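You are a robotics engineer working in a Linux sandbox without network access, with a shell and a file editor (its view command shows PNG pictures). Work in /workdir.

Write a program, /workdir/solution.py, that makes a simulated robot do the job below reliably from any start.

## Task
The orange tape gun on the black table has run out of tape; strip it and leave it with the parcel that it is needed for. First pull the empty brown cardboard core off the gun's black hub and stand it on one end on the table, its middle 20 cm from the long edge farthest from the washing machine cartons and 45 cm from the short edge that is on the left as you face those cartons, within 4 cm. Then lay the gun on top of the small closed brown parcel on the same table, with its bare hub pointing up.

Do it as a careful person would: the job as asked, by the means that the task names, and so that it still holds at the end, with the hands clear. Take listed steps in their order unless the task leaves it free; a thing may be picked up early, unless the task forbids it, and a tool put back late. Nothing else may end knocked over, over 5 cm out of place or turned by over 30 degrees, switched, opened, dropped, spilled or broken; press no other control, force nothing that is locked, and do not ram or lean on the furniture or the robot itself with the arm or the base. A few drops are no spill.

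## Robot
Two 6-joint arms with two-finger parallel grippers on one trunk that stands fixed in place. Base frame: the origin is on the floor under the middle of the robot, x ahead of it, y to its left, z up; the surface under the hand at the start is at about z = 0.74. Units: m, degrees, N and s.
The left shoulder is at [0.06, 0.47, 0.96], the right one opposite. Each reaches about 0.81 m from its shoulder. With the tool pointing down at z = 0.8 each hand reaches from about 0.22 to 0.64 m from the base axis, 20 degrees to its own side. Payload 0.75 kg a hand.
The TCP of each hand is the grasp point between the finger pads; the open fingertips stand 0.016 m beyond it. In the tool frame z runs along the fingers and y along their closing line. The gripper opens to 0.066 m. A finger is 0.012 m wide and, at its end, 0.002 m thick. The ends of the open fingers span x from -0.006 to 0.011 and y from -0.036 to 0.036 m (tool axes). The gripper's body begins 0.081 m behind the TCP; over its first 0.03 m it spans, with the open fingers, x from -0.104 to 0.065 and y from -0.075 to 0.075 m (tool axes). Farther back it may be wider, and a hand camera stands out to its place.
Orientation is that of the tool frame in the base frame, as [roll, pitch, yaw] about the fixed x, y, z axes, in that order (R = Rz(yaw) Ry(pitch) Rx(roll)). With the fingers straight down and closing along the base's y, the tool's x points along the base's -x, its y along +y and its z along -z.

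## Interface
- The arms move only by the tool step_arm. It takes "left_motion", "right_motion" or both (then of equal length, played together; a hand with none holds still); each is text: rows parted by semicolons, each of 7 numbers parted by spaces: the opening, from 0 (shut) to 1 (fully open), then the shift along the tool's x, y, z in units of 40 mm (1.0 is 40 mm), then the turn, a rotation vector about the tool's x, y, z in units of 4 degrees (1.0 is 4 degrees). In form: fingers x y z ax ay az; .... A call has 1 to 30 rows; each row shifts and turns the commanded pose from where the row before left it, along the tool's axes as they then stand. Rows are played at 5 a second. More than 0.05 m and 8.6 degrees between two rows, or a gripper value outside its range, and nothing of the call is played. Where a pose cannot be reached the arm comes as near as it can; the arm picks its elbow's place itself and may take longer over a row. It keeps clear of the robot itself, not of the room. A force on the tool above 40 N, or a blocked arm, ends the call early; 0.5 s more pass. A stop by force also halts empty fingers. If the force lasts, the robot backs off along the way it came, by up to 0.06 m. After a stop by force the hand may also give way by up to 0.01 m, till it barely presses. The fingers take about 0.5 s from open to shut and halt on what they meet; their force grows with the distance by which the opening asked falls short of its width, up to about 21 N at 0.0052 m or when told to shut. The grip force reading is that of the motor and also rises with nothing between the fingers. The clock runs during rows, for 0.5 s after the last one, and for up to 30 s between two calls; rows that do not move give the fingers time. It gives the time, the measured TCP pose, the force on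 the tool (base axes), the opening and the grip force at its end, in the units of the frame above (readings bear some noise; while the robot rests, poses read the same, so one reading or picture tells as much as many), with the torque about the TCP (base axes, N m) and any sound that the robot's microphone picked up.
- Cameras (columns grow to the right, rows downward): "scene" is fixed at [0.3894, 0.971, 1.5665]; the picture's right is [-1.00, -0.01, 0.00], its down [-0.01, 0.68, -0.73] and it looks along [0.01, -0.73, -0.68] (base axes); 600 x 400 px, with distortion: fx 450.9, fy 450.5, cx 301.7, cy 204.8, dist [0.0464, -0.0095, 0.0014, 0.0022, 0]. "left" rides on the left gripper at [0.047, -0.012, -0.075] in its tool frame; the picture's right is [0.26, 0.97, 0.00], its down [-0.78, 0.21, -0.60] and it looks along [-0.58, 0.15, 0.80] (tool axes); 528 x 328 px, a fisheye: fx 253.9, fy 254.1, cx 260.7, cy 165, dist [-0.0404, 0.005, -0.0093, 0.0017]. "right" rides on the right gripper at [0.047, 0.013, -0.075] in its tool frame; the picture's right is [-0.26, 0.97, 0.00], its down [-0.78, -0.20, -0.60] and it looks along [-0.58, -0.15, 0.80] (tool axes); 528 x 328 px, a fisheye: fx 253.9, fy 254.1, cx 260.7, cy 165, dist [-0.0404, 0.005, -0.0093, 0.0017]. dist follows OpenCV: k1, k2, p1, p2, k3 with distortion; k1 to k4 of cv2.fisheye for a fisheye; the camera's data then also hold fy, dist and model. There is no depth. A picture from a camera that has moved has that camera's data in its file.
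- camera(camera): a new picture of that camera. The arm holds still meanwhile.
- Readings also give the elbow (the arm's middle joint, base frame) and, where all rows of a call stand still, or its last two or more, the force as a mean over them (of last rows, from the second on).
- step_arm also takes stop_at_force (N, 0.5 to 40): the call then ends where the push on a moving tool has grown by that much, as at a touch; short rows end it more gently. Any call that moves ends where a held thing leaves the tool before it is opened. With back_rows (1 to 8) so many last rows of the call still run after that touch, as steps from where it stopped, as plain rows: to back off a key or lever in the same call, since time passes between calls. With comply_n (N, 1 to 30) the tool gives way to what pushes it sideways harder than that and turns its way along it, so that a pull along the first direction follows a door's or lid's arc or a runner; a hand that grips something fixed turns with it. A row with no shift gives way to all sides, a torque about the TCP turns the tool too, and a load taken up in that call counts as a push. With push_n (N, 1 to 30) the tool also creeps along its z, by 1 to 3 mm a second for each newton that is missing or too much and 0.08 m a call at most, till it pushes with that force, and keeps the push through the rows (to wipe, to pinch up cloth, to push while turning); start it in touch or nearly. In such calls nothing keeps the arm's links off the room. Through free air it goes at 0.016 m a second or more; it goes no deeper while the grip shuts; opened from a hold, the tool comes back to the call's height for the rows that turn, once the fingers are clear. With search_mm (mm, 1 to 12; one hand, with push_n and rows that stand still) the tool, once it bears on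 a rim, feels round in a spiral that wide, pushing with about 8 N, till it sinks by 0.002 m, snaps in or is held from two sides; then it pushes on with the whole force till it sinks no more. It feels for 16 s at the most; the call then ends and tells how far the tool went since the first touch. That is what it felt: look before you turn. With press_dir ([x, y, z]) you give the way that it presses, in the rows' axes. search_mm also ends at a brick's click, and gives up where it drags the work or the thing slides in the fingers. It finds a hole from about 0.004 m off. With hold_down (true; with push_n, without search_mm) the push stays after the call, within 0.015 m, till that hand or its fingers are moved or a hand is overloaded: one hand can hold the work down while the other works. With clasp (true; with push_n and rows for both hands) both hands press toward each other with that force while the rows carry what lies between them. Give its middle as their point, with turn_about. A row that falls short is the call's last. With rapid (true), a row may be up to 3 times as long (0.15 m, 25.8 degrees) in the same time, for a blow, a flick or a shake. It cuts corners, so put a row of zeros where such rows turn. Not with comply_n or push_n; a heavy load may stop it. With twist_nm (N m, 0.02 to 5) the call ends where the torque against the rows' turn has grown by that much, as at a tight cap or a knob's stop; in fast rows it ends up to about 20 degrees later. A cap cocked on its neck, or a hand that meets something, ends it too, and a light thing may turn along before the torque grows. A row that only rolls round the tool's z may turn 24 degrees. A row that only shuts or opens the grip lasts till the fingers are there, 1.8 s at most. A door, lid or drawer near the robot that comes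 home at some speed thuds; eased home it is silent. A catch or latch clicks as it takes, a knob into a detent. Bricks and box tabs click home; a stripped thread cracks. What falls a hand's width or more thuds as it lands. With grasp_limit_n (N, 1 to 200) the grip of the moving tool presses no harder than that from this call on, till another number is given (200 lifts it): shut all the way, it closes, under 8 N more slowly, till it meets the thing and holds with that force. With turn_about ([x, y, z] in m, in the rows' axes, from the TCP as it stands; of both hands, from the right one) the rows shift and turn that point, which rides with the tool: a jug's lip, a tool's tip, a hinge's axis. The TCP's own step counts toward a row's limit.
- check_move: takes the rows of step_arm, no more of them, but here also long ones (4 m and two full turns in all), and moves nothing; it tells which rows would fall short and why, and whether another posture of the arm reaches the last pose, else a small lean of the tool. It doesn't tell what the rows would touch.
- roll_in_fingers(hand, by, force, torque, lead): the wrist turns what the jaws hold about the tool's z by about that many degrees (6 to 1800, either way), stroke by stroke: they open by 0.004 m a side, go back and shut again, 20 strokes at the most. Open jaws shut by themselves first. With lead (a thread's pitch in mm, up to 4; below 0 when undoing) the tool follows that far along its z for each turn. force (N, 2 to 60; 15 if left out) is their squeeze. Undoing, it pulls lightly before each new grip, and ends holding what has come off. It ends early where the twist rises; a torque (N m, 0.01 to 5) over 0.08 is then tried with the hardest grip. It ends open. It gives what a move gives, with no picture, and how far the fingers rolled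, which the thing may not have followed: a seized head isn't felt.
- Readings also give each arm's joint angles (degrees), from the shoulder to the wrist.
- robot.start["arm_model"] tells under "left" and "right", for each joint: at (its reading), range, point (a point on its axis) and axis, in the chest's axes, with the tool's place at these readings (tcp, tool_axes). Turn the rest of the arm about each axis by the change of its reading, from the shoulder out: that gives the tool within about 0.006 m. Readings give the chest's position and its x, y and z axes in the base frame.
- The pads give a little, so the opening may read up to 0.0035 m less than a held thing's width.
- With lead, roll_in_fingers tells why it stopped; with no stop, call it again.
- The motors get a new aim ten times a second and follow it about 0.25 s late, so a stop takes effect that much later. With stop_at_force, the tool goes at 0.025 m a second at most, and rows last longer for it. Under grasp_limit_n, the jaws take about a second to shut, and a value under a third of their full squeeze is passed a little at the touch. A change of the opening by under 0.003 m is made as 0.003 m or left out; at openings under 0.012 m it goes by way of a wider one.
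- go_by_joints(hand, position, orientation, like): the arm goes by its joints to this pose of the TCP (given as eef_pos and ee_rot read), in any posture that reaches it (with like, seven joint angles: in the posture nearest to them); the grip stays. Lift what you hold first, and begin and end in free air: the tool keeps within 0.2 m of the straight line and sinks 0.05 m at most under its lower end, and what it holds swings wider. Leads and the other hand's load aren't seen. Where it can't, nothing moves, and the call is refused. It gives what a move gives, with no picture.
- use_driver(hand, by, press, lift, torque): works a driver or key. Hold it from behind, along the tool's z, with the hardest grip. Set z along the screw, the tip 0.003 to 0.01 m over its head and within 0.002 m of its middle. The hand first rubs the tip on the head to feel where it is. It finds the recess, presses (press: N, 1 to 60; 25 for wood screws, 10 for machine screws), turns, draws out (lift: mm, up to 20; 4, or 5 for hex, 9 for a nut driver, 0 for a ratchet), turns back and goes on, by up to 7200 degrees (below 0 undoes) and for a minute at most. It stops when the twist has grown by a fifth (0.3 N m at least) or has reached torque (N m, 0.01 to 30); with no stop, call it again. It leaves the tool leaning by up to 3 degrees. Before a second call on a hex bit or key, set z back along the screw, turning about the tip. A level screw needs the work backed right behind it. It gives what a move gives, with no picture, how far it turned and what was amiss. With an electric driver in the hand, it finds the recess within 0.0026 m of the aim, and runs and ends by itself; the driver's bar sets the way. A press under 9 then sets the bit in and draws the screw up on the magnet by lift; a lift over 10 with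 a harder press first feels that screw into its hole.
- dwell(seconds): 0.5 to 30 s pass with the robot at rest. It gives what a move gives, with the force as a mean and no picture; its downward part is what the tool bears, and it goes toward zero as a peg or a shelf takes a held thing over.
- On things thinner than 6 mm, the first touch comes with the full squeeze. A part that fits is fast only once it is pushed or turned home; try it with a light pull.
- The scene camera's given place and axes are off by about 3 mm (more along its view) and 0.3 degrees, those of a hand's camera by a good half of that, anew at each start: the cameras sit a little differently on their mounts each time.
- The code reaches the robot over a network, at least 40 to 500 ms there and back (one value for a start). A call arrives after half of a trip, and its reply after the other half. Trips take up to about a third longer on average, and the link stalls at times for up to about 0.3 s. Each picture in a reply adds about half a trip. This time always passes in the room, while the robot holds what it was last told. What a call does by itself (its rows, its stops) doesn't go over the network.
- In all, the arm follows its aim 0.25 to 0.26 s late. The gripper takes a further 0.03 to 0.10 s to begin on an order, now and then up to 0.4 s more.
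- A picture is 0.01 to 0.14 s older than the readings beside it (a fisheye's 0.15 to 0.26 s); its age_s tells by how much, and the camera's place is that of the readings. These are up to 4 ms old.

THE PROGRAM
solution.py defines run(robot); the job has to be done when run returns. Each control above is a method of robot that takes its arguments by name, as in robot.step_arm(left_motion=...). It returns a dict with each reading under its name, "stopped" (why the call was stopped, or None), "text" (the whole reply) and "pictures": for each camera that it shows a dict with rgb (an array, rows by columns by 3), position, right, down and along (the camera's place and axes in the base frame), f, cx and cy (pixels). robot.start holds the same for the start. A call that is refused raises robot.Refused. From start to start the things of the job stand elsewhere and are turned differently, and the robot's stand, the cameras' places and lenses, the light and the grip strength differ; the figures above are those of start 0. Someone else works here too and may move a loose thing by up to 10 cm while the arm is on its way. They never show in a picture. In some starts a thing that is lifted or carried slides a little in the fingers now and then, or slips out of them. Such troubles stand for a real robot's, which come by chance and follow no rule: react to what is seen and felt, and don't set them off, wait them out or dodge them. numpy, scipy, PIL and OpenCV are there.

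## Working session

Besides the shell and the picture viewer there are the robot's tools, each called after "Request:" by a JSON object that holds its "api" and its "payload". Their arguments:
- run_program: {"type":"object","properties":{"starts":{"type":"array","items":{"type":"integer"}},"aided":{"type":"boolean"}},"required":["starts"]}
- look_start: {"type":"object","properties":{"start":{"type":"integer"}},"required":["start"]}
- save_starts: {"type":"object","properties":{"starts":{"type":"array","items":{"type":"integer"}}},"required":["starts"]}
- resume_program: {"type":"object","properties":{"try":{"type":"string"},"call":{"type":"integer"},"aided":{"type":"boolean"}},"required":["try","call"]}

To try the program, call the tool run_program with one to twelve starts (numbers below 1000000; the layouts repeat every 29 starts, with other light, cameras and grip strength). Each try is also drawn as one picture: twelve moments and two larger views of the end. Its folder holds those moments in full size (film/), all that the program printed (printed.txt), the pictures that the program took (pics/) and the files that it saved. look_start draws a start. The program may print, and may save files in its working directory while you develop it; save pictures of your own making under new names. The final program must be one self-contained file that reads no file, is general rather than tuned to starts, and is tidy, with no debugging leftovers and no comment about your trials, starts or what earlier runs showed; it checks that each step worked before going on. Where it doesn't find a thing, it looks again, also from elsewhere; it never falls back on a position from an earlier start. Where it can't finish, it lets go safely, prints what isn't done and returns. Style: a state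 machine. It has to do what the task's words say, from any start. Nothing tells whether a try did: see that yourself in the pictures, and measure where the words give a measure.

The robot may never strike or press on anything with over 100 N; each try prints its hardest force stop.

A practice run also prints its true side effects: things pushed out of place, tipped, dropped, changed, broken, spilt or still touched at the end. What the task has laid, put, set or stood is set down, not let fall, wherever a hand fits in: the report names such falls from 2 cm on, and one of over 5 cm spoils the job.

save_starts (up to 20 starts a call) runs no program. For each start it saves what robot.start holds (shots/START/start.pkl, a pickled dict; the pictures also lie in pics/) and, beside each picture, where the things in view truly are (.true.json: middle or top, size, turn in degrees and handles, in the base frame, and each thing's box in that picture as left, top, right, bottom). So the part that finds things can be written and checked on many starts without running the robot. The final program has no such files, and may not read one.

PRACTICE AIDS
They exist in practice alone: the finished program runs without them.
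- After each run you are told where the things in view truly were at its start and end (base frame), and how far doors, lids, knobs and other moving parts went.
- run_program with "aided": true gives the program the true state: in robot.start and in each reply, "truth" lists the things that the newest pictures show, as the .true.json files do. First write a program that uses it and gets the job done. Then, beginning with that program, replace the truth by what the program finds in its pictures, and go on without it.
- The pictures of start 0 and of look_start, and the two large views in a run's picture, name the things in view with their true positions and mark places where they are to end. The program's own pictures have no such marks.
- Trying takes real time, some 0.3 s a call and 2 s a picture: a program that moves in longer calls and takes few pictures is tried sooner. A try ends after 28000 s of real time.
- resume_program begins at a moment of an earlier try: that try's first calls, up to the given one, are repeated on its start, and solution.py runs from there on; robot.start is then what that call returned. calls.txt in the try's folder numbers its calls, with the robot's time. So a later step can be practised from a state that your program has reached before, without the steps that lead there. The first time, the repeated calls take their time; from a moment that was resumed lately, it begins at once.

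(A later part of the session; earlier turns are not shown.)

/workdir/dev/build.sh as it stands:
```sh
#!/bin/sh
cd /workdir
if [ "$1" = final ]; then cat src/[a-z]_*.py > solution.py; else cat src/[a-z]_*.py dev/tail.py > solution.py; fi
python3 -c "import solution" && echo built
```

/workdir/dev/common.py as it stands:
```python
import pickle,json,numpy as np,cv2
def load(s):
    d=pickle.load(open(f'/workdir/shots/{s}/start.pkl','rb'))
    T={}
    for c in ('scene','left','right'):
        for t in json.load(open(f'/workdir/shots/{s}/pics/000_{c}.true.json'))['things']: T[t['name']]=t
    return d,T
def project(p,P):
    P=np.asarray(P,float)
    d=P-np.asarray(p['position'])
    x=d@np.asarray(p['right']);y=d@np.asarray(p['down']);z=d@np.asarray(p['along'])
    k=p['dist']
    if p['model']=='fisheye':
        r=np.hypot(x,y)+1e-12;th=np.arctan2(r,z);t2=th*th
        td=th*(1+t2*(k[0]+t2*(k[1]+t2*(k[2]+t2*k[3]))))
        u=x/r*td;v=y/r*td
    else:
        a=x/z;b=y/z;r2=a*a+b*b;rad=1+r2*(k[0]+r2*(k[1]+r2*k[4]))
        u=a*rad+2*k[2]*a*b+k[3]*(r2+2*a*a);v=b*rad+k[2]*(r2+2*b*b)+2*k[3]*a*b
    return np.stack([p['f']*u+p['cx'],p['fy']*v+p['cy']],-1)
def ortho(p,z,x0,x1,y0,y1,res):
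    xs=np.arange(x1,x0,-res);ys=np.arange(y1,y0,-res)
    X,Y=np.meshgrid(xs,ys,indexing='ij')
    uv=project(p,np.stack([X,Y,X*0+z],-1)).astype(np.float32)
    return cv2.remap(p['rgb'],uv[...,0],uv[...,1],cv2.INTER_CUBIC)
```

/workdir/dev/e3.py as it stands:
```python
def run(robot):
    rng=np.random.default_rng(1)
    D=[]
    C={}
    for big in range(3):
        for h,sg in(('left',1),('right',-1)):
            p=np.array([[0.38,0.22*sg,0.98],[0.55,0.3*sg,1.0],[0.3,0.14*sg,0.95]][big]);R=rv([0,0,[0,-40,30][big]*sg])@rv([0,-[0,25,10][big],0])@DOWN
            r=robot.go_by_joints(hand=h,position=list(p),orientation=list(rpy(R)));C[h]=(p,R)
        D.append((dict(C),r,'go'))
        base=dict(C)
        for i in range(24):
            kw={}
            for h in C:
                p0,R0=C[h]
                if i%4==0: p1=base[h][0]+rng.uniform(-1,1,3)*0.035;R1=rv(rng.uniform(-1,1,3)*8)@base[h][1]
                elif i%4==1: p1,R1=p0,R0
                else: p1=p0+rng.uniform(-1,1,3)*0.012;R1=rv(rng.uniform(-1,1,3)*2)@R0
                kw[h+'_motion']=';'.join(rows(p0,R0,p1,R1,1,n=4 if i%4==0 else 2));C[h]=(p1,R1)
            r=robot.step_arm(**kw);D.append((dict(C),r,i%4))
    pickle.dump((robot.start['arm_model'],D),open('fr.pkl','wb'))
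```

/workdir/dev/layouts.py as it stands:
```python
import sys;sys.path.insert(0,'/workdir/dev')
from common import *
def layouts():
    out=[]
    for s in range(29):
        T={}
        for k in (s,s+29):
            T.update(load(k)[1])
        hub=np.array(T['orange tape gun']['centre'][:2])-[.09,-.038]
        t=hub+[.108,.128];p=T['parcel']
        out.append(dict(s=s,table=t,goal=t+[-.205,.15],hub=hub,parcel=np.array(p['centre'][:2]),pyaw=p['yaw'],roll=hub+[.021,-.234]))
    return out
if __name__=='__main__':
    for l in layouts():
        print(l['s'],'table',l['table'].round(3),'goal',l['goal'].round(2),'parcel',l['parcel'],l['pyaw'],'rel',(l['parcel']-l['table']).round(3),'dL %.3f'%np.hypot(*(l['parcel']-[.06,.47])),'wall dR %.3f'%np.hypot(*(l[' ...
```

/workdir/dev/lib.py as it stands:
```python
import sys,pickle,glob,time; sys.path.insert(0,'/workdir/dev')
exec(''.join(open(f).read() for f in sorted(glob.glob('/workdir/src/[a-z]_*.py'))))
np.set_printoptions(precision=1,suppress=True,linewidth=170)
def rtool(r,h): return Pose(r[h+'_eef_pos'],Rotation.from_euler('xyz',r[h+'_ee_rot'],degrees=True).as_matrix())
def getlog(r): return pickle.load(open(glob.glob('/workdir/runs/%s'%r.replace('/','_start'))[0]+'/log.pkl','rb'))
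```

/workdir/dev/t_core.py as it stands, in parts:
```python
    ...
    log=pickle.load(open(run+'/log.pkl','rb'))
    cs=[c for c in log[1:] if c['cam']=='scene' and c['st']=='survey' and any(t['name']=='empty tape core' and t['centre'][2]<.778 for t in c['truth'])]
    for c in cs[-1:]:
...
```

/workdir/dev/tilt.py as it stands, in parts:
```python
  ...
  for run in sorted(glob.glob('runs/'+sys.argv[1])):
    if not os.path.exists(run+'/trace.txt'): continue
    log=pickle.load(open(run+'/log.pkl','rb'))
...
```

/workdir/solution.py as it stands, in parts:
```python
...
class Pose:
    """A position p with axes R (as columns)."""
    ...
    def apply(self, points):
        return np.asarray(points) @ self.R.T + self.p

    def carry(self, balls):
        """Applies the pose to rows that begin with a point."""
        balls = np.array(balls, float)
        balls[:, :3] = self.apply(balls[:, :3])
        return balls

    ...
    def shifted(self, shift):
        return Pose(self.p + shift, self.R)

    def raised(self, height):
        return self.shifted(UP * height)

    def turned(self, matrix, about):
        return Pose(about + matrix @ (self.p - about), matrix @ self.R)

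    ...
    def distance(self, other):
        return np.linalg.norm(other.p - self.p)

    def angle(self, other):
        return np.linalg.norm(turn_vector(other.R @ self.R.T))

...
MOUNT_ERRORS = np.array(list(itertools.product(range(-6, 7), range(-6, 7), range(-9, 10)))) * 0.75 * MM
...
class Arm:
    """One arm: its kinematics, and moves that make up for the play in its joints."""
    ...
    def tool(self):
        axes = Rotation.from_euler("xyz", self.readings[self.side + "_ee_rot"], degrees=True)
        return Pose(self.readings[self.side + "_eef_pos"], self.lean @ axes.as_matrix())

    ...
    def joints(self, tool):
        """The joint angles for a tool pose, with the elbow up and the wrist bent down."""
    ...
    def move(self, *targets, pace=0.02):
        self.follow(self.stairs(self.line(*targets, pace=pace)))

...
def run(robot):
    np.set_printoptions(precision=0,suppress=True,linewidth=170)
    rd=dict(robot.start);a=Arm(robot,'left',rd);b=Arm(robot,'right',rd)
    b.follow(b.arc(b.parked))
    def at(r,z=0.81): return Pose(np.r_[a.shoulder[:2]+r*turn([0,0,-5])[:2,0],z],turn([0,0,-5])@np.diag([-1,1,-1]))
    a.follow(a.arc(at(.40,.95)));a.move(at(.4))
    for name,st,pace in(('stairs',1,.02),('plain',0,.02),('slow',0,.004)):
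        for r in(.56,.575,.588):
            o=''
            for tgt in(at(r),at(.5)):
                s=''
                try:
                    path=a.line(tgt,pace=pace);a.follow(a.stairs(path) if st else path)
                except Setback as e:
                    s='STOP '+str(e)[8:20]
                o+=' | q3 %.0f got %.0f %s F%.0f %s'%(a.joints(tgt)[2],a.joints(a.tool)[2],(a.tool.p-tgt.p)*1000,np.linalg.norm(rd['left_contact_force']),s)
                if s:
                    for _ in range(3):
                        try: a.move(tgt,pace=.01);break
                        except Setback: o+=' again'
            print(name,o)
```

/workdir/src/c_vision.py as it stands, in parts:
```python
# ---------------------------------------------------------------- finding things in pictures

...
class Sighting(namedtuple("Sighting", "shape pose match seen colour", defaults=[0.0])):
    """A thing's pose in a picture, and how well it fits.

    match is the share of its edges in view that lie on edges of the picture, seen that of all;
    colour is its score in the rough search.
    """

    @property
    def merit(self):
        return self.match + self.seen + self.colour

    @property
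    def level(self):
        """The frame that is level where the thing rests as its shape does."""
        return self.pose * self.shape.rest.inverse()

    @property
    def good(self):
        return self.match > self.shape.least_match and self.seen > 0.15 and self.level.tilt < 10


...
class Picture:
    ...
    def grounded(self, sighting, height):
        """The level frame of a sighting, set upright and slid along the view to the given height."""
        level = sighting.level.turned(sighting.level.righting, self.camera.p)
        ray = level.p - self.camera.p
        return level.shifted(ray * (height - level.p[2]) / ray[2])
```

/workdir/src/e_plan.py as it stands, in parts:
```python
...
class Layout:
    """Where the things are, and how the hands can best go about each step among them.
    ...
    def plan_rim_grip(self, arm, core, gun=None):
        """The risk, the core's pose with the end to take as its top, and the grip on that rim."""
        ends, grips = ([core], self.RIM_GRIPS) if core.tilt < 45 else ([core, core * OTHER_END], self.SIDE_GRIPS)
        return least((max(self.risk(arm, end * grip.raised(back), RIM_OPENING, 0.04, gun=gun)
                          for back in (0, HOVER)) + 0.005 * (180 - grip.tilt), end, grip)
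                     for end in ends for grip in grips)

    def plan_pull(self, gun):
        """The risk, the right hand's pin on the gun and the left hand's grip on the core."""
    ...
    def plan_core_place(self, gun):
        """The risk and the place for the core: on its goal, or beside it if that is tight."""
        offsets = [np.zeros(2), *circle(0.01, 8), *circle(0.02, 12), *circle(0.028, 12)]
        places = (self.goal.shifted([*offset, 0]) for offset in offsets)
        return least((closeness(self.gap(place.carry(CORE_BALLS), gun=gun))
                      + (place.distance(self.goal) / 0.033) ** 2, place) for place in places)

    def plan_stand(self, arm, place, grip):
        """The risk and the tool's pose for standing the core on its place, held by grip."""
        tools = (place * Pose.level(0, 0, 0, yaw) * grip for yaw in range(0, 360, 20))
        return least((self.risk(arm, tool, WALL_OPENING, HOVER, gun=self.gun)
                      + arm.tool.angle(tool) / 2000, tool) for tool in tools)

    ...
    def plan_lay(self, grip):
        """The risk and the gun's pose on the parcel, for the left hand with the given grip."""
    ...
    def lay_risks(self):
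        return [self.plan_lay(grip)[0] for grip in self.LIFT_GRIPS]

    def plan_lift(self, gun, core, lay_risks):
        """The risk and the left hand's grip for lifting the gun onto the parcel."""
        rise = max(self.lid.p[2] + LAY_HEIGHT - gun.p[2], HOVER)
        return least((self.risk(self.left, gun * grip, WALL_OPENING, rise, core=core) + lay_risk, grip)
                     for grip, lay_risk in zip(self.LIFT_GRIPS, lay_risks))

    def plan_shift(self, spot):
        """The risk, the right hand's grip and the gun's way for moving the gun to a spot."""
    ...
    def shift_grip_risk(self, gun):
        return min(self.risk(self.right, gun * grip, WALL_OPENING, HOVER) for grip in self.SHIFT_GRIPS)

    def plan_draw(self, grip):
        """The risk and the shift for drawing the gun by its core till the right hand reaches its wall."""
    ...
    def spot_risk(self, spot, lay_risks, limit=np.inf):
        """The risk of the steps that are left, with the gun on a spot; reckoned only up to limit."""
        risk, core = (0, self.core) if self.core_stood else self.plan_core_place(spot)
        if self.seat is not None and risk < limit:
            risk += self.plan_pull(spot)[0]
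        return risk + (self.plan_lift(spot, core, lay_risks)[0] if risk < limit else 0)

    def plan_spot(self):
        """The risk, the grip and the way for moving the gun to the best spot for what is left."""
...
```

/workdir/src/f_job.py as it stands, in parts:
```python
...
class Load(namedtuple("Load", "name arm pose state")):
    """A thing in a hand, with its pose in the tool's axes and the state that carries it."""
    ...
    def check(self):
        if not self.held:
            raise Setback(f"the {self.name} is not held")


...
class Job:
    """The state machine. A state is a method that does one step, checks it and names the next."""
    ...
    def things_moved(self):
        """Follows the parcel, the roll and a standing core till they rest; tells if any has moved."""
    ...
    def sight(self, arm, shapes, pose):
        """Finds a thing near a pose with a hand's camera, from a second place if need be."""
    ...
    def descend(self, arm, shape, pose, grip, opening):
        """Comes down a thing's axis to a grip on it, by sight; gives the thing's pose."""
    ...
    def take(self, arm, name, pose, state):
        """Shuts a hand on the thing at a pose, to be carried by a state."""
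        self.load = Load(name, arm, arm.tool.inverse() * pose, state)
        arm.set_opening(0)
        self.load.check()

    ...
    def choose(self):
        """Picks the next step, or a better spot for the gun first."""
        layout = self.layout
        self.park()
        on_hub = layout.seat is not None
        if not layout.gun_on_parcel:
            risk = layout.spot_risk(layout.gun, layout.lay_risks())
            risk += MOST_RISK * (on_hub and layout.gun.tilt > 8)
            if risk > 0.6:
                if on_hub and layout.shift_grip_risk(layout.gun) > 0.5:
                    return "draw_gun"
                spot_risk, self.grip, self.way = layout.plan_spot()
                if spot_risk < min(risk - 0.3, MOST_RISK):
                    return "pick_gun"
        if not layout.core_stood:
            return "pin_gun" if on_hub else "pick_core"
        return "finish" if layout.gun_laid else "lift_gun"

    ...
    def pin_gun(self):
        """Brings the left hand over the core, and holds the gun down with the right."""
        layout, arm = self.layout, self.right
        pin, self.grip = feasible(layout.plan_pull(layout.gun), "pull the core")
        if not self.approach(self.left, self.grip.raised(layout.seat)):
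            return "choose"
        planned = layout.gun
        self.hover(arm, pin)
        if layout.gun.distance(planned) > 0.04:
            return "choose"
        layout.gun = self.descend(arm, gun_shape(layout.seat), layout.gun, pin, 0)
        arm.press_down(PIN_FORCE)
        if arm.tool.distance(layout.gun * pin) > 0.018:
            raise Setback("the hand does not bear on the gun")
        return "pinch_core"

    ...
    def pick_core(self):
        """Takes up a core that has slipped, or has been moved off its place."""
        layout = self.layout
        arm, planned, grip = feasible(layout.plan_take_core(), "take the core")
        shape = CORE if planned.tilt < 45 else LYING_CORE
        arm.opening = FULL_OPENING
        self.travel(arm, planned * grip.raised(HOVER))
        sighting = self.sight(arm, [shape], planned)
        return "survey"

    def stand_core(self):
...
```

```bash
cd /workdir; python3 - <<'E'
p='src/f_job.py';s=open(p).read()
old='''        sighting = self.sight(arm, [shape], planned)
        return "survey"
'''
new='''        core = self.sight(arm, [shape], planned).righted
        if self.things_moved() or core.distance(planned) > 0.04 or core.angle(planned) > 20:
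            layout.core = core
            return "choose"
        self.take(arm, "core", self.descend(arm, shape, core, grip, RIM_OPENING), "stand_core")
        layout.core = None
        arm.move(arm.tool.raised(CARRY_HEIGHT), pace=0.008)
        self.load.check()
        return "stand_core"
'''
assert old in s;s=s.replace(old,new)
old='''        level = sighting.level
        pose = sighting.pose.turned(level.righting, sighting.pose.apply(shape.edges[:, :3].mean(axis=0)))
'''
new='''        pose = sighting.righted
'''
assert old in s;s=s.replace(old,new)
open(p,'w').write(s)
p='src/c_vision.py';s=open(p).read()
old='''    @property
    def good(self):'''
new='''    @property
    def righted(self):
        """The pose with its tilt taken out, about the middle of the edges that gave it."""
        return self.pose.turned(self.level.righting, self.pose.apply(self.shape.edges[:, :3].mean(axis=0)))

    @property
    def good(self):'''
assert old in s;s=s.replace(old,new)
open(p,'w').write(s)
E
cat > dev/tail.py <<'E'


# ---- dev logging
import pickle as _pk, time as _tm
np.set_printoptions(precision=1,suppress=True,linewidth=170)
_LOG=[];_OUT=[];_J=[None];_N=[0]
def _p(*a): _OUT.append(' '.join(str(x) for x in a))
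class _Proxy:
    def __init__(s,r): s._r=r;s.start=r.start;s.Refused=r.Refused;s.rd=dict(r.start)
    def __getattr__(s,k): return getattr(s._r,k)
    def step_arm(s,**k):
        _N[0]+=1
        r=s._r.step_arm(**k);s.rd.update(r)
        if r['stopped']: _p('   STOP',r['time'],r['stopped'][:150])
        if 'sound' in r and r['sound']: _p('   SOUND',r['time'],r['sound'])
        return r
    def camera(s,camera):
        _N[0]+=1
        c=s._r.camera(camera=camera);j=_J[0]
        e=dict(c);e['state']={k:v for k,v in s.rd.items() if k not in('pictures','text','arm_model','truth')};e['cam']=camera
        e['lean']={a.side:a.lean.copy() for a in(j.left,j.right)};e['shift']=j.scene_shift.copy()
        e['layout']={n:(getattr(j.layout,n).p,getattr(j.layout,n).R) for n in('table','parcel','roll','gun','core') if getattr(j.layout,n)}
        e['held']=j.load and (j.load.pose.p,j.load.pose.R);e['st']=_ST[0];e['seat']=j.layout.seat
        e['mount']={a.side:MOUNT_ERRORS[a.mount_votes.argmax()] for a in(j.left,j.right)}
        _LOG.append(e)
        T={t['name']:t for t in c.get('truth',[])}
        _p('  pic',len(_LOG)-1,camera,'t%.0f'%s.rd['time'],*[(n.split()[-1],T[n]['centre'],T[n].get('yaw'),T[n].get('tilt')) for n in('empty tape core','orange tape gun','parcel') if n in T])
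        return c
_ST=[''];_SEQ=[]
def _wrap_state(n):
    f=getattr(Job,n)
    def g(self):
        _J[0]=self;_ST[0]=n;t=_tm.process_time();_p('==',n,'t%.0f'%self.left.readings['time'],'call',_N[0],'shift',self.scene_shift*1000);_SEQ.append(n)
        try: return f(self)
        except (Setback,self.robot.Refused) as e: _p('   SETBACK',e);_SEQ[-1]+='!';raise
        finally: _p('   cpu %.1f'%(_tm.process_time()-t)) if _tm.process_time()-t>4 else None
    setattr(Job,n,g)
_src=[n for n in Job.__dict__]
for _n in _src[_src.index('survey'):]:
    if callable(Job.__dict__[_n]) and not _n.startswith('_') and Job.__dict__[_n].__code__.co_argcount==1: _wrap_state(_n)
def _wrap_pic(n):
    f=getattr(Picture,n)
    def g(self,*a,**k):
        _E[0]+=1
        try: s=f(self,*a,**k)
        finally: _E[0]-=1
        if _E[0]==0: _p('     ',n,s.shape.name+('*' if s.shape.rest.tilt>1 else ''),s.pose.p*1000,'yaw %.0f tilt %.1f m%.2f s%.2f c%.2f'%(s.pose.yaw,s.level.tilt,s.match,s.seen,s.colour),'ok' if s.good else 'BAD')
        return s
    setattr(Picture,n,g)
_E=[0]
for _n in('locate','track'): _wrap_pic(_n)
def _wrap_arm(n):
    f=getattr(Arm,n)
    def g(self,*a,**k):
        f(self,*a,**k)
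        if n in('lower','settle'): _p('    ',n,self.side,(self.tool.p-a[0].p)*1000,'F',np.array(self.readings[self.side+'_contact_force']),'q',self.joints(self.tool).round())
        else: _p('    ',n,self.side,a,'w',self.width,self.tool.p*1000,'F',np.array(self.readings[self.side+'_contact_force']))
    setattr(Arm,n,g)
for _n in('lower','set_opening','press_down'): _wrap_arm(_n)
_ch=Load.check
def _check(self):
    arm=self.arm;_p('     hold',arm.side,arm.width,arm.tool.p*1000,'F',np.array(arm.readings[arm.side+'_contact_force']));_ch(self)
Load.check=_check
def _wrap_plan(n):
    f=getattr(Layout,n)
    def g(self,*a,**k):
        _D[0]+=1
        try: r=f(self,*a,**k)
        finally: _D[0]-=1
        if _D[0]==0: _p('    ',n,'%.2f'%(r[0] if isinstance(r,tuple) else r),*([r[2][-1].p*1000,round(r[2][-1].yaw)] if n=='plan_spot' and r[2] else []))
        return r
    setattr(Layout,n,g)
_D=[0]
for _n in [n for n in Layout.__dict__ if n.startswith('plan_')]+['spot_risk']: _wrap_plan(_n)
_lr=Layout.lay_risks
def _lrs(self):
    _D[0]+=1
    try: return _lr(self)
    finally: _D[0]-=1
Layout.lay_risks=_lrs
_run=run
def run(robot):
    _LOG.append({k:v for k,v in robot.start.items()})
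    try: _run(_Proxy(robot))
    finally:
        _p('SEQ',' '.join(_SEQ))
        _pk.dump(_LOG,open('log.pkl','wb'));open('trace.txt','w').write('\n'.join(_OUT)+'\n')
E
cat > dev/t_plan.py <<'E'
import sys,time; sys.path.insert(0,'/workdir/dev')
from layouts import layouts
from common import load
exec(open('/workdir/dev/lib.py').read())
np.set_printoptions(precision=2,suppress=True,linewidth=160)
class Rb: start=load(0)[0]
rd=dict(Rb.start)
L,R=Arm(Rb,'left',rd),Arm(Rb,'right',rd)
def make(l):
    w=Layout(L,R);w.table=Pose([*l['table'],.74]);w.parcel=Pose.level(*l['parcel'],.74,l['pyaw']);w.roll=Pose([*l['roll'],.74]);w.gun=Pose([*l['hub'],.74]);return w
if __name__=='__main__':
  print(Layout(L,R).crowding)
  for g in Layout.LIFT_GRIPS[2:3]+Layout.SHIFT_GRIPS[2:3]: print(g.p,g.R[:,0],g.R[:,2])
  for l in layouts():
    if sys.argv[1:] and str(l['s']) not in sys.argv[1:]: continue
    w=make(l);t0=time.time();r0=w.spot_risk(w.gun,w.lay_risks());sg=w.shift_grip_risk(w.gun);o='%2d now %.2f sg %.2f'%(l['s'],min(r0,99),min(sg,99))
    if sg>.5:
        rr,_,grip=w.plan_rim_grip(R,w.gun.raised(w.seat));rd_,sh=w.plan_draw(grip);o+=' DRAW %.2f %.2f %s'%(rr,rd_,sh[:2]);w.gun=w.gun.shifted(sh)
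    r,grip,way=w.plan_spot();t=time.time()-t0
    if grip is None: print(o,'none');continue
    sp=way[-1];rc,place=w.plan_core_place(sp);rp,pin,pg=w.plan_pull(sp);rl,lg=w.plan_lift(sp,place,w.lay_risks());ry,lay=w.plan_lay(lg);rs=w.plan_shift(sp)[0];w.gun=sp
    print(o,'risk %.2f'%r,'spot',sp.p[:2],'%.0f'%sp.yaw,'w',len(way),'shift %.2f/%.0f'%(rs,180-grip.tilt),'core %.2f stand %.2f pull %.2f (%d,%d) lift %.2f lay %.2f/%.0f'%(rc,w.plan_stand(L,place,pg)[0],rp,Layout.PIN_GRIPS.index(pin),Layout.PULL_GRIPS.index(pg),rl-ry,ry,180-lg.tilt),'gap %.0f'%(1000*w.gap(sp.carry(GUN_BALLS),core=w.goal)),'t%.1f'%t)
E
dev/build.sh; python3 dev/t_plan.py; grep -n "def wall_grip" -A8 runs/013_start5/solution.py; grep -n "LIFT_GRIPS =\|SHIFT_GRIPS =" runs/013_start5/solution.py;grep -n "def pin_grip" -A6 runs/013_start5/solution.py
```

```text
built
[[ 0.38  0.07  0.15  0.11  0.11  0.15  0.06  1.47]
 [ 4.38  0.09  0.1   0.1   0.06  0.11  0.35  6.81]
 [ 1.24  0.57  1.61  1.05  1.24  1.57  0.68  4.57]
 [ 0.05  0.01  0.01  0.01  0.01  0.01  0.01  0.19]
 [ 0.17  0.    0.01  0.01  0.    0.01  0.05  2.19]
 [ 0.15  0.03  0.07  0.06  0.05  0.07  0.05  0.53]
 [ 0.68  0.35  0.69  0.61  0.43  0.73  0.63  5.77]
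 [ 5.04  0.39  0.19  0.25  0.17  0.22  3.38 49.93]
 [12.53  6.91 11.16 11.57  6.51 12.28  4.23 12.87]
 [ 0.12  0.07  0.1   0.11  0.06  0.11  0.7  17.84]
 [ 0.15  0.03  0.08  0.06  0.05  0.15  1.1  31.91]
 [ 0.92  0.65  0.65  0.91  0.35  0.76 13.51 33.89]]
[ 0.09 -0.03  0.08] [-0.09  0.9  -0.42] [ 0.04 -0.42 -0.91]
[ 0.09 -0.03  0.08] [ 0.09 -0.94 -0.34] [-0.03  0.34 -0.94]
 0 now 35.23 sg 0.03 risk 0.55 spot [ 0.27 -0.06] -15 w 1 shift 0.08/10 core 0.01 stand 0.03 pull 0.22 (1,4) lift 0.12 lay 0.04/45 gap 45 t2.5
 1 now 34.58 sg 0.02 risk 0.36 spot [ 0.31 -0.02] 0 w 1 shift 0.08/20 core 0.00 stand 0.01 pull 0.07 (4,5) lift 0.06 lay 0.11/45 gap 57 t5.3
 2 now 34.18 sg 0.02 risk 0.26 spot [0.33 0.  ] 0 w 1 shift 0.06/30 core 0.00 stand 0.03 pull 0.05 (4,5) lift 0.05 lay 0.06/45 gap 67 t6.5
 3 now 16.43 sg 0.02 risk 0.30 spot [ 0.29 -0.04] 0 w 1 shift 0.08/20 core 0.02 stand 0.02 pull 0.09 (4,2) lift 0.05 lay 0.03/35 gap 59 t4.4
 4 now 33.70 sg 0.09 risk 0.28 spot [0.33 0.02] 0 w 1 shift 0.14/30 core 0.00 stand 0.02 pull 0.04 (4,2) lift 0.03 lay 0.04/35 gap 95 t7.0
 5 now 35.99 sg 0.09 risk 0.43 spot [0.33 0.02] 0 w 1 shift 0.14/30 core 0.00 stand 0.01 pull 0.04 (4,2) lift 0.05 lay 0.17/45 gap 90 t6.0
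 6 now 36.99 sg 0.01 risk 0.94 spot [ 0.27 -0.08] -15 w 1 shift 0.06/0 core 0.01 stand 0.01 pull 0.34 (1,4) lift 0.26 lay 0.11/52 gap 33 t1.5
 7 now 37.76 sg 0.03 risk 0.59 spot [ 0.31 -0.04] -15 w 1 shift 0.09/20 core 0.00 stand 0.01 pull 0.16 (1,4) lift 0.12 lay 0.17/52 gap 60 t2.8
 8 now 34.83 sg 0.03 risk 0.31 spot [ 0.29 -0.02] 15 w 1 shift 0.08/30 core 0.02 stand 0.04 pull 0.04 (4,2) lift 0.07 lay 0.03/25 gap 48 t3.7
 9 now 34.16 sg 0.04 risk 0.26 spot [ 0.29 -0.02] 0 w 1 shift 0.08/30 core 0.00 stand 0.02 pull 0.06 (4,2) lift 0.04 lay 0.03/35 gap 55 t5.1
10 now 36.45 sg 0.09 risk 0.56 spot [0.33 0.  ] 0 w 2 shift 0.21/30 core 0.00 stand 0.01 pull 0.05 (4,5) lift 0.09 lay 0.18/52 gap 98 t7.8
11 now 36.01 sg 0.01 risk 1.15 spot [ 0.25 -0.1 ] 15 w 1 shift 0.08/0 core 0.07 stand 0.01 pull 0.49 (4,2) lift 0.21 lay 0.03/35 gap 26 t3.0
12 now 36.81 sg 0.03 risk 0.50 spot [ 0.31 -0.04] -15 w 1 shift 0.07/20 core 0.00 stand 0.01 pull 0.16 (1,4) lift 0.12 lay 0.11/52 gap 60 t5.6
13 now 37.70 sg 16.75 DRAW 0.13 0.21 [-0.08  0.07] risk 1.10 spot [ 0.33 -0.02] -15 w 2 shift 0.54/30 core 0.01 stand 0.03 pull 0.20 (1,4) lift 0.09 lay 0.13/52 gap 35 t4.9
14 now 35.91 sg 0.09 risk 0.42 spot [0.33 0.  ] 0 w 1 shift 0.13/30 core 0.00 stand 0.01 pull 0.05 (4,5) lift 0.05 lay 0.15/45 gap 65 t8.8
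15 now 33.87 sg 0.02 risk 0.21 spot [0.31 0.  ] 0 w 1 shift 0.06/20 core 0.00 stand 0.01 pull 0.05 (4,2) lift 0.03 lay 0.03/35 gap 64 t8.9
16 now 35.60 sg 0.03 risk 0.44 spot [ 0.29 -0.04] -15 w 1 shift 0.07/20 core 0.00 stand 0.01 pull 0.15 (1,4) lift 0.09 lay 0.07/45 gap 65 t7.1
17 now 33.90 sg 0.09 risk 0.32 spot [0.33 0.  ] 0 w 1 shift 0.13/30 core 0.00 stand 0.01 pull 0.05 (4,5) lift 0.05 lay 0.05/45 gap 61 t14.5
18 now 39.04 sg 0.02 risk 1.02 spot [ 0.27 -0.08] -15 w 1 shift 0.08/10 core 0.00 stand 0.01 pull 0.34 (1,4) lift 0.28 lay 0.24/45 gap 44 t5.5
19 now 38.40 sg 0.08 risk 0.89 spot [ 0.29 -0.06] 0 w 1 shift 0.12/30 core 0.01 stand 0.02 pull 0.17 (4,2) lift 0.22 lay 0.27/35 gap 47 t4.7
20 now 37.52 sg 0.02 risk 0.72 spot [ 0.27 -0.06] 0 w 1 shift 0.06/10 core 0.01 stand 0.01 pull 0.13 (4,2) lift 0.20 lay 0.24/35 gap 47 t3.9
21 now 35.07 sg 0.01 risk 0.54 spot [ 0.27 -0.08] 30 w 1 shift 0.06/10 core 0.02 stand 0.02 pull 0.23 (4,2) lift 0.12 lay 0.03/25 gap 46 t5.9
22 now 35.87 sg 0.01 risk 0.66 spot [ 0.27 -0.08] -15 w 1 shift 0.04/0 core 0.01 stand 0.01 pull 0.34 (1,4) lift 0.14 lay 0.05/52 gap 45 t3.3
23 now 37.53 sg 0.01 risk 1.05 spot [ 0.27 -0.08] -15 w 1 shift 0.08/0 core 0.01 stand 0.01 pull 0.34 (1,4) lift 0.27 lay 0.12/52 gap 28 t2.9
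24 now 35.27 sg 3.97 DRAW 0.12 0.13 [-0.13  0.07] risk 0.31 spot [0.35 0.02] 0 w 1 shift 0.09/30 core 0.00 stand 0.01 pull 0.04 (4,5) lift 0.05 lay 0.13/45 gap 101 t9.8
25 now 34.87 sg 0.02 risk 0.33 spot [ 0.31 -0.02] 0 w 1 shift 0.05/20 core 0.00 stand 0.01 pull 0.07 (4,5) lift 0.06 lay 0.11/45 gap 78 t8.6
26 now 34.41 sg 3.97 DRAW 0.12 0.13 [-0.13  0.07] risk 0.22 spot [0.33 0.02] 0 w 1 shift 0.08/30 core 0.00 stand 0.01 pull 0.04 (4,2) lift 0.03 lay 0.06/35 gap 87 t10.8
27 now 35.27 sg 0.01 risk 0.56 spot [ 0.27 -0.08] 15 w 1 shift 0.05/10 core 0.01 stand 0.01 pull 0.21 (4,2) lift 0.18 lay 0.03/35 gap 47 t4.5
28 now 34.28 sg 0.04 risk 0.24 spot [0.31 0.  ] 0 w 1 shift 0.08/30 core 0.00 stand 0.02 pull 0.05 (4,2) lift 0.04 lay 0.03/35 gap 69 t8.3
624:def wall_grip(lean):
625-    """Across the wall between hub and handle, leaning along it; in the gun's frame."""
626-    return fingertips_at(np.array([0.086, -0.026, 0.059]), turn(WALL_NORMAL * lean) @ -UP, -WALL_NORMAL)
627-
628-
629-def rim_grip(bearing, sign, lean=0):
630-    """Across the core's wall from above, leaning along the rim; in the core's frame."""
631-    outward = turn([0, 0, bearing])[:, 0]
632-    return fingertips_at(outward * CORE_RADIUS + UP * (CORE_HEIGHT - 0.009),
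679:    SHIFT_GRIPS = [wall_grip(lean) for lean in (0, 10, 20, 30)]
680:    LIFT_GRIPS = [wall_grip(-lean) * Pose([0, 0, 0], turn([0, 0, 180])) for lean in (0, 15, 25, 35, 45, 52)]
636:def pin_grip(bearing, lean, facing):
637-    """Shut fingers on the gun's top plate, leaning toward a bearing; in the gun's frame."""
638-    axes = turn(turn([0, 0, bearing])[:, 1] * lean) @ turn([0, 0, facing]) @ np.diag([1, -1, -1])
639-    return fingertips_at(np.array([0.031, -0.092, 0.084]), axes[:, 2], axes[:, 1])
640-
641-
642-def least(options):
```

Request:
{"api": "run_program", "payload": {"starts": [5,6,13,18], "aided": true}}

```text
start 5: the program ran to its end; ended at 201 s after 94 calls; force stops 1, the hardest at 40 N; side effects: none; picture: runs/016_start5/film.png
truly, at the start (base frame, m): empty tape core middle [0.447, -0.077, 0.783], turned 60.0 degrees; packing table top [0.555, 0.05, 0.74], turned -90.0 degrees; orange tape gun middle [0.537, -0.116, 0.782], turned -90.0 degrees; parcel middle [0.726, 0.201, 0.8], turned -16.0 degrees; orange gun brake knob middle [0.447, -0.078, 0.823], turned to 0.0 degrees (shut 0.0, open 180.0); orange gun hub middle [0.447, -0.079, 0.777], turned to -0.0 degrees (shut 0.0, open 360.0); orange gun wiper middle [0.446, -0.196, 0.782], turned to 0.0 degrees (shut -20.0, open 50.0); orange gun roller middle [0.511, -0.176, 0.782], turned to -0.0 degrees (shut 0.0, open 360.0); orange gun tape guide middle [0.538, -0.158, 0.786], turned to -0.2 degrees (shut 0.0, open 38.0); clear tape roll middle [0.468, -0.312, 0.776], turned -165.0 degrees; third clear tape length middle [0.447, -0.366, 0.776], turned to 0.0 degrees (shut 0.0, open 140.0)
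truly, at the end (base frame, m): empty tape core middle [0.348, 0.2, 0.776], turned 79.0 degrees; packing table top [0.555, 0.05, 0.74], turned -90.0 degrees; orange tape gun middle [0.733, 0.226, 0.902], turned -12.0 degrees; parcel middle [0.728, 0.203, 0.8], turned -17.0 degrees; clear tape roll middle [0.468, -0.312, 0.776], turned -165.0 degrees; third clear tape length middle [0.447, -0.366, 0.776], turned to 0.0 degrees (shut 0.0, open 140.0); fourth clear tape length middle [0.468, -0.37, 0.776], turned to 0.0 degrees (shut 0.0, open 140.0); orange gun hub spring middle [0.652, 0.171, 0.898], slid to -0.0 (shut 0.0, open 0.004)
truly, parts that move: orange gun brake knob turns from 0 (shut) to 180 (open) degrees: 0 at the start, 0 to 0 on the way, 0 at the end; orange gun hub turns from 0 (shut) to 360 (open) degrees: -0 at the start, -2.8 to -0 on the way, -2.8 at the end; orange gun wiper turns from -20 (shut) to 50 (open) degrees: 0 at the start, -0.1 to 0.1 on the way, -0.1 at the end; orange gun roller turns from 0 (shut) to 360 (open) degrees: -0 at the start, -0.1 to -0 on the way, -0.1 at the end; orange gun tape guide turns from 0 (shut) to 38 (open) degrees: -0.2 at the start, -0.2 to -0.2 on the way, -0.2 at the end; third clear tape length turns from 0 (shut) to 140 (open) degrees: 0 at the start, 0 to 0 on the way, 0 at the end; fourth clear tape length turns from 0 (shut) to 140 (open) degrees: 0 at the start, 0 to 0 on the way, 0 at the end; orange gun hub spring slides from 0 (shut) to 4 (open) mm: 1.6 at the start, -0 to 2.3 on the way, -0 at the end
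Setback in shift_gun: stopped in row 7 (right hand): the force on the tool passed its limit at 40 N (the readings are from after the stop); the commanded pose is now the measured one
Done: the core stands on its place and the gun lies on the parcel.

start 6: the program ran to its end; ended at 231 s after 56 calls; force stops 0; side effects: none; picture: runs/016_start6/film.png
truly, at the start (base frame, m): empty tape core middle [0.397, -0.227, 0.783], turned 60.0 degrees; packing table top [0.505, -0.1, 0.74], turned -90.0 degrees; orange tape gun middle [0.487, -0.266, 0.782], turned -90.0 degrees; parcel middle [0.602, 0.019, 0.8], turned -12.0 degrees; orange gun brake knob middle [0.397, -0.228, 0.823], turned to 0.0 degrees (shut 0.0, open 180.0); orange gun hub middle [0.397, -0.229, 0.777], turned to -0.0 degrees (shut 0.0, open 360.0); orange gun wiper middle [0.396, -0.346, 0.782], turned to 0.0 degrees (shut -20.0, open 50.0); orange gun roller middle [0.461, -0.326, 0.782], turned to -0.0 degrees (shut 0.0, open 360.0); orange gun tape guide middle [0.488, -0.308, 0.786], turned to -0.2 degrees (shut 0.0, open 38.0); clear tape roll middle [0.418, -0.462, 0.776], turned -165.0 degrees
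truly, at the end (base frame, m): empty tape core middle [0.397, -0.227, 0.783], turned 60.0 degrees; packing table top [0.505, -0.1, 0.74], turned -90.0 degrees; orange tape gun middle [0.487, -0.266, 0.782], turned -90.0 degrees; parcel middle [0.602, 0.019, 0.8], turned -12.0 degrees; orange gun brake knob middle [0.397, -0.228, 0.823], turned to 0.0 degrees (shut 0.0, open 180.0); orange gun hub middle [0.397, -0.229, 0.777], turned to -0.0 degrees (shut 0.0, open 360.0); orange gun wiper middle [0.396, -0.346, 0.782], turned to 0.0 degrees (shut -20.0, open 50.0); orange gun roller middle [0.461, -0.326, 0.782], turned to -0.0 degrees (shut 0.0, open 360.0); orange gun tape guide middle [0.488, -0.308, 0.786], turned to -0.2 degrees (shut 0.0, open 38.0); clear tape roll middle [0.418, -0.462, 0.776], turned -165.0 degrees
truly, parts that move: orange gun brake knob turns from 0 (shut) to 180 (open) degrees: 0 at the start, 0 to 0 on the way, 0 at the end; orange gun hub turns from 0 (shut) to 360 (open) degrees: -0 at the start, -0 to -0 on the way, -0 at the end; orange gun wiper turns from -20 (shut) to 50 (open) degrees: 0 at the start, 0 to 0 on the way, 0 at the end; orange gun roller turns from 0 (shut) to 360 (open) degrees: -0 at the start, -0 to -0 on the way, -0 at the end; orange gun tape guide turns from 0 (shut) to 38 (open) degrees: -0.2 at the start, -0.2 to -0.2 on the way, -0.2 at the end; clear tape end turns from 0 (shut) to 140 (open) degrees: 0 at the start, 0 to 0 on the way, 0 at the end
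Setback in pick_gun: the gun is not where it was
Setback in pick_gun: the gun is not where it was
Setback in pick_gun: the gun is not where it was
Setback in pick_gun: the gun is not where it was
Setback in pick_gun: the gun is not where it was
Setback in pick_gun: the gun is not where it was
Setback in pick_gun: the gun is not where it was
Setback in pick_gun: the gun is not where it was
Setback in pick_gun: the gun is not where it was
Not done: the core does not stand on its place.
Not done: the gun does not lie flat on the parcel.

start 13: the program ran to its end; ended at 237 s after 109 calls; force stops 1, the hardest at 40 N; side effects: none; picture: runs/016_start13/film.png
truly, at the start (base frame, m): empty tape core middle [0.547, -0.127, 0.783], turned 60.0 degrees; packing table top [0.655, 0.0, 0.74], turned -90.0 degrees; orange tape gun middle [0.637, -0.166, 0.782], turned -90.0 degrees; parcel middle [0.675, 0.108, 0.8], turned 177.0 degrees; orange gun brake knob middle [0.547, -0.128, 0.823], turned to 0.0 degrees (shut 0.0, open 180.0); orange gun hub middle [0.547, -0.129, 0.777], turned to -0.0 degrees (shut 0.0, open 360.0); orange gun wiper middle [0.546, -0.247, 0.782], turned to 0.0 degrees (shut -20.0, open 50.0); orange gun roller middle [0.611, -0.226, 0.782], turned to -0.0 degrees (shut 0.0, open 360.0); orange gun tape guide middle [0.638, -0.208, 0.786], turned to -0.2 degrees (shut 0.0, open 38.0); clear tape roll middle [0.568, -0.362, 0.776], turned -165.0 degrees
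truly, at the end (base frame, m): empty tape core middle [0.443, 0.148, 0.776], turned 58.0 degrees; packing table top [0.655, 0.0, 0.74], turned -90.0 degrees; orange tape gun middle [0.661, 0.132, 0.902], turned -3.0 degrees; parcel middle [0.675, 0.108, 0.8], turned 177.0 degrees; orange gun hub spring middle [0.585, 0.057, 0.898], slid to -0.0 (shut 0.0, open 0.004); orange gun brake knob middle [0.619, 0.044, 0.942], turned to 0.0 degrees (shut 0.0, open 180.0)
truly, parts that move: orange gun brake knob turns from 0 (shut) to 180 (open) degrees: 0 at the start, 0 to 0 on the way, 0 at the end; orange gun hub turns from 0 (shut) to 360 (open) degrees: -0 at the start, -1.8 to 12.9 on the way, 12.4 at the end; orange gun wiper turns from -20 (shut) to 50 (open) degrees: 0 at the start, 0 to 0 on the way, 0 at the end; orange gun roller turns from 0 (shut) to 360 (open) degrees: -0 at the start, -0.1 to -0 on the way, -0.1 at the end; orange gun tape guide turns from 0 (shut) to 38 (open) degrees: -0.2 at the start, -0.2 to -0.2 on the way, -0.2 at the end; first clear tape length turns from 0 (shut) to 140 (open) degrees: -0 at the start, -0 to -0 on the way, -0 at the end; orange gun hub spring slides from 0 (shut) to 4 (open) mm: -0 at the start, -0 to -0 on the way, -0 at the end
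Setback in shift_gun: stopped in row 4 (right hand): the force on the tool passed its limit at 40 N (the readings are from after the stop); the commanded pose is now the measured one
Done: the core stands on its place and the gun lies on the parcel.

start 18: the program ran to its end; ended at 328 s after 128 calls; force stops 8, the hardest at 40 N; side effects: none; picture: runs/016_start18/film.png
truly, at the start (base frame, m): empty tape core middle [0.447, -0.227, 0.783], turned 60.0 degrees; packing table top [0.555, -0.1, 0.74], turned -90.0 degrees; orange tape gun middle [0.537, -0.266, 0.782], turned -90.0 degrees; parcel middle [0.627, 0.033, 0.8], turned -113.0 degrees; orange gun brake knob middle [0.447, -0.228, 0.823], turned to 0.0 degrees (shut 0.0, open 180.0); orange gun hub middle [0.447, -0.229, 0.777], turned to -0.0 degrees (shut 0.0, open 360.0); orange gun wiper middle [0.446, -0.346, 0.782], turned to 0.0 degrees (shut -20.0, open 50.0); orange gun roller middle [0.511, -0.326, 0.782], turned to -0.0 degrees (shut 0.0, open 360.0); orange gun tape guide middle [0.538, -0.308, 0.786], turned to -0.2 degrees (shut 0.0, open 38.0); clear tape roll middle [0.468, -0.462, 0.776], turned -165.0 degrees
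truly, at the end (base frame, m): empty tape core middle [0.358, 0.045, 0.776], turned 44.0 degrees; packing table top [0.555, -0.1, 0.74], turned -90.0 degrees; orange tape gun middle [0.648, 0.091, 0.902], turned -25.0 degrees; parcel middle [0.627, 0.033, 0.8], turned -113.0 degrees; orange gun hub spring middle [0.553, 0.053, 0.898], slid to -0.0 (shut 0.0, open 0.004); orange gun brake knob middle [0.575, 0.025, 0.942], turned to 0.0 degrees (shut 0.0, open 180.0); orange gun hub middle [0.576, 0.025, 0.897], turned to 3.3 degrees (shut 0.0, open 360.0); clear tape roll middle [0.468, -0.462, 0.776], turned -165.0 degrees
truly, parts that move: orange gun brake knob turns from 0 (shut) to 180 (open) degrees: 0 at the start, 0 to 0 on the way, 0 at the end; orange gun hub turns from 0 (shut) to 360 (open) degrees: -0 at the start, -0 to 3.8 on the way, 3.3 at the end; orange gun wiper turns from -20 (shut) to 50 (open) degrees: 0 at the start, 0 to 0 on the way, 0 at the end; orange gun roller turns from 0 (shut) to 360 (open) degrees: -0 at the start, -0.2 to -0 on the way, -0.2 at the end; orange gun tape guide turns from 0 (shut) to 38 (open) degrees: -0.2 at the start, -0.2 to -0.2 on the way, -0.2 at the end; orange gun hub spring slides from 0 (shut) to 4 (open) mm: -0 at the start, -0 to -0 on the way, -0 at the end
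Setback in pick_gun: the gun is not where it was
Setback in lay_gun: stopped in row 7 (left hand): the force on the tool passed its limit at 40 N (the readings are from after the stop); the commanded pose is now the measured one
Setback in lay_gun: stopped in row 25 (left hand): the force on the tool passed its limit at 40 N (the readings are from after the stop); the commanded pose is now the measured one
Setback in lay_gun: stopped in row 10 (left hand): the force on the tool passed its limit at 40 N (the readings are from after the stop); the commanded pose is now the measured one
Setback in lay_gun: stopped in row 4 (left hand): the force on the tool passed its limit at 40 N (the readings are from after the stop); the commanded pose is now the measured one
Setback in lay_gun: stopped in row 10 (left hand): the force on the tool passed its limit at 40 N (the readings are from after the stop); the commanded pose is now the measured one
Setback in lay_gun: stopped in row 8 (left hand): the force on the tool passed its limit at 40 N (the readings are from after the stop); the commanded pose is now the measured one
Setback in lay_gun: stopped in row 8 (left hand): the force on the tool passed its limit at 40 N (the readings are from after the stop); the commanded pose is now the measured one
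Setback in lay_gun: stopped in row 11 (left hand): the force on the tool passed its limit at 40 N (the readings are from after the stop); the commanded pose is now the measured one
Not done: the gun does not lie flat on the parcel.
```

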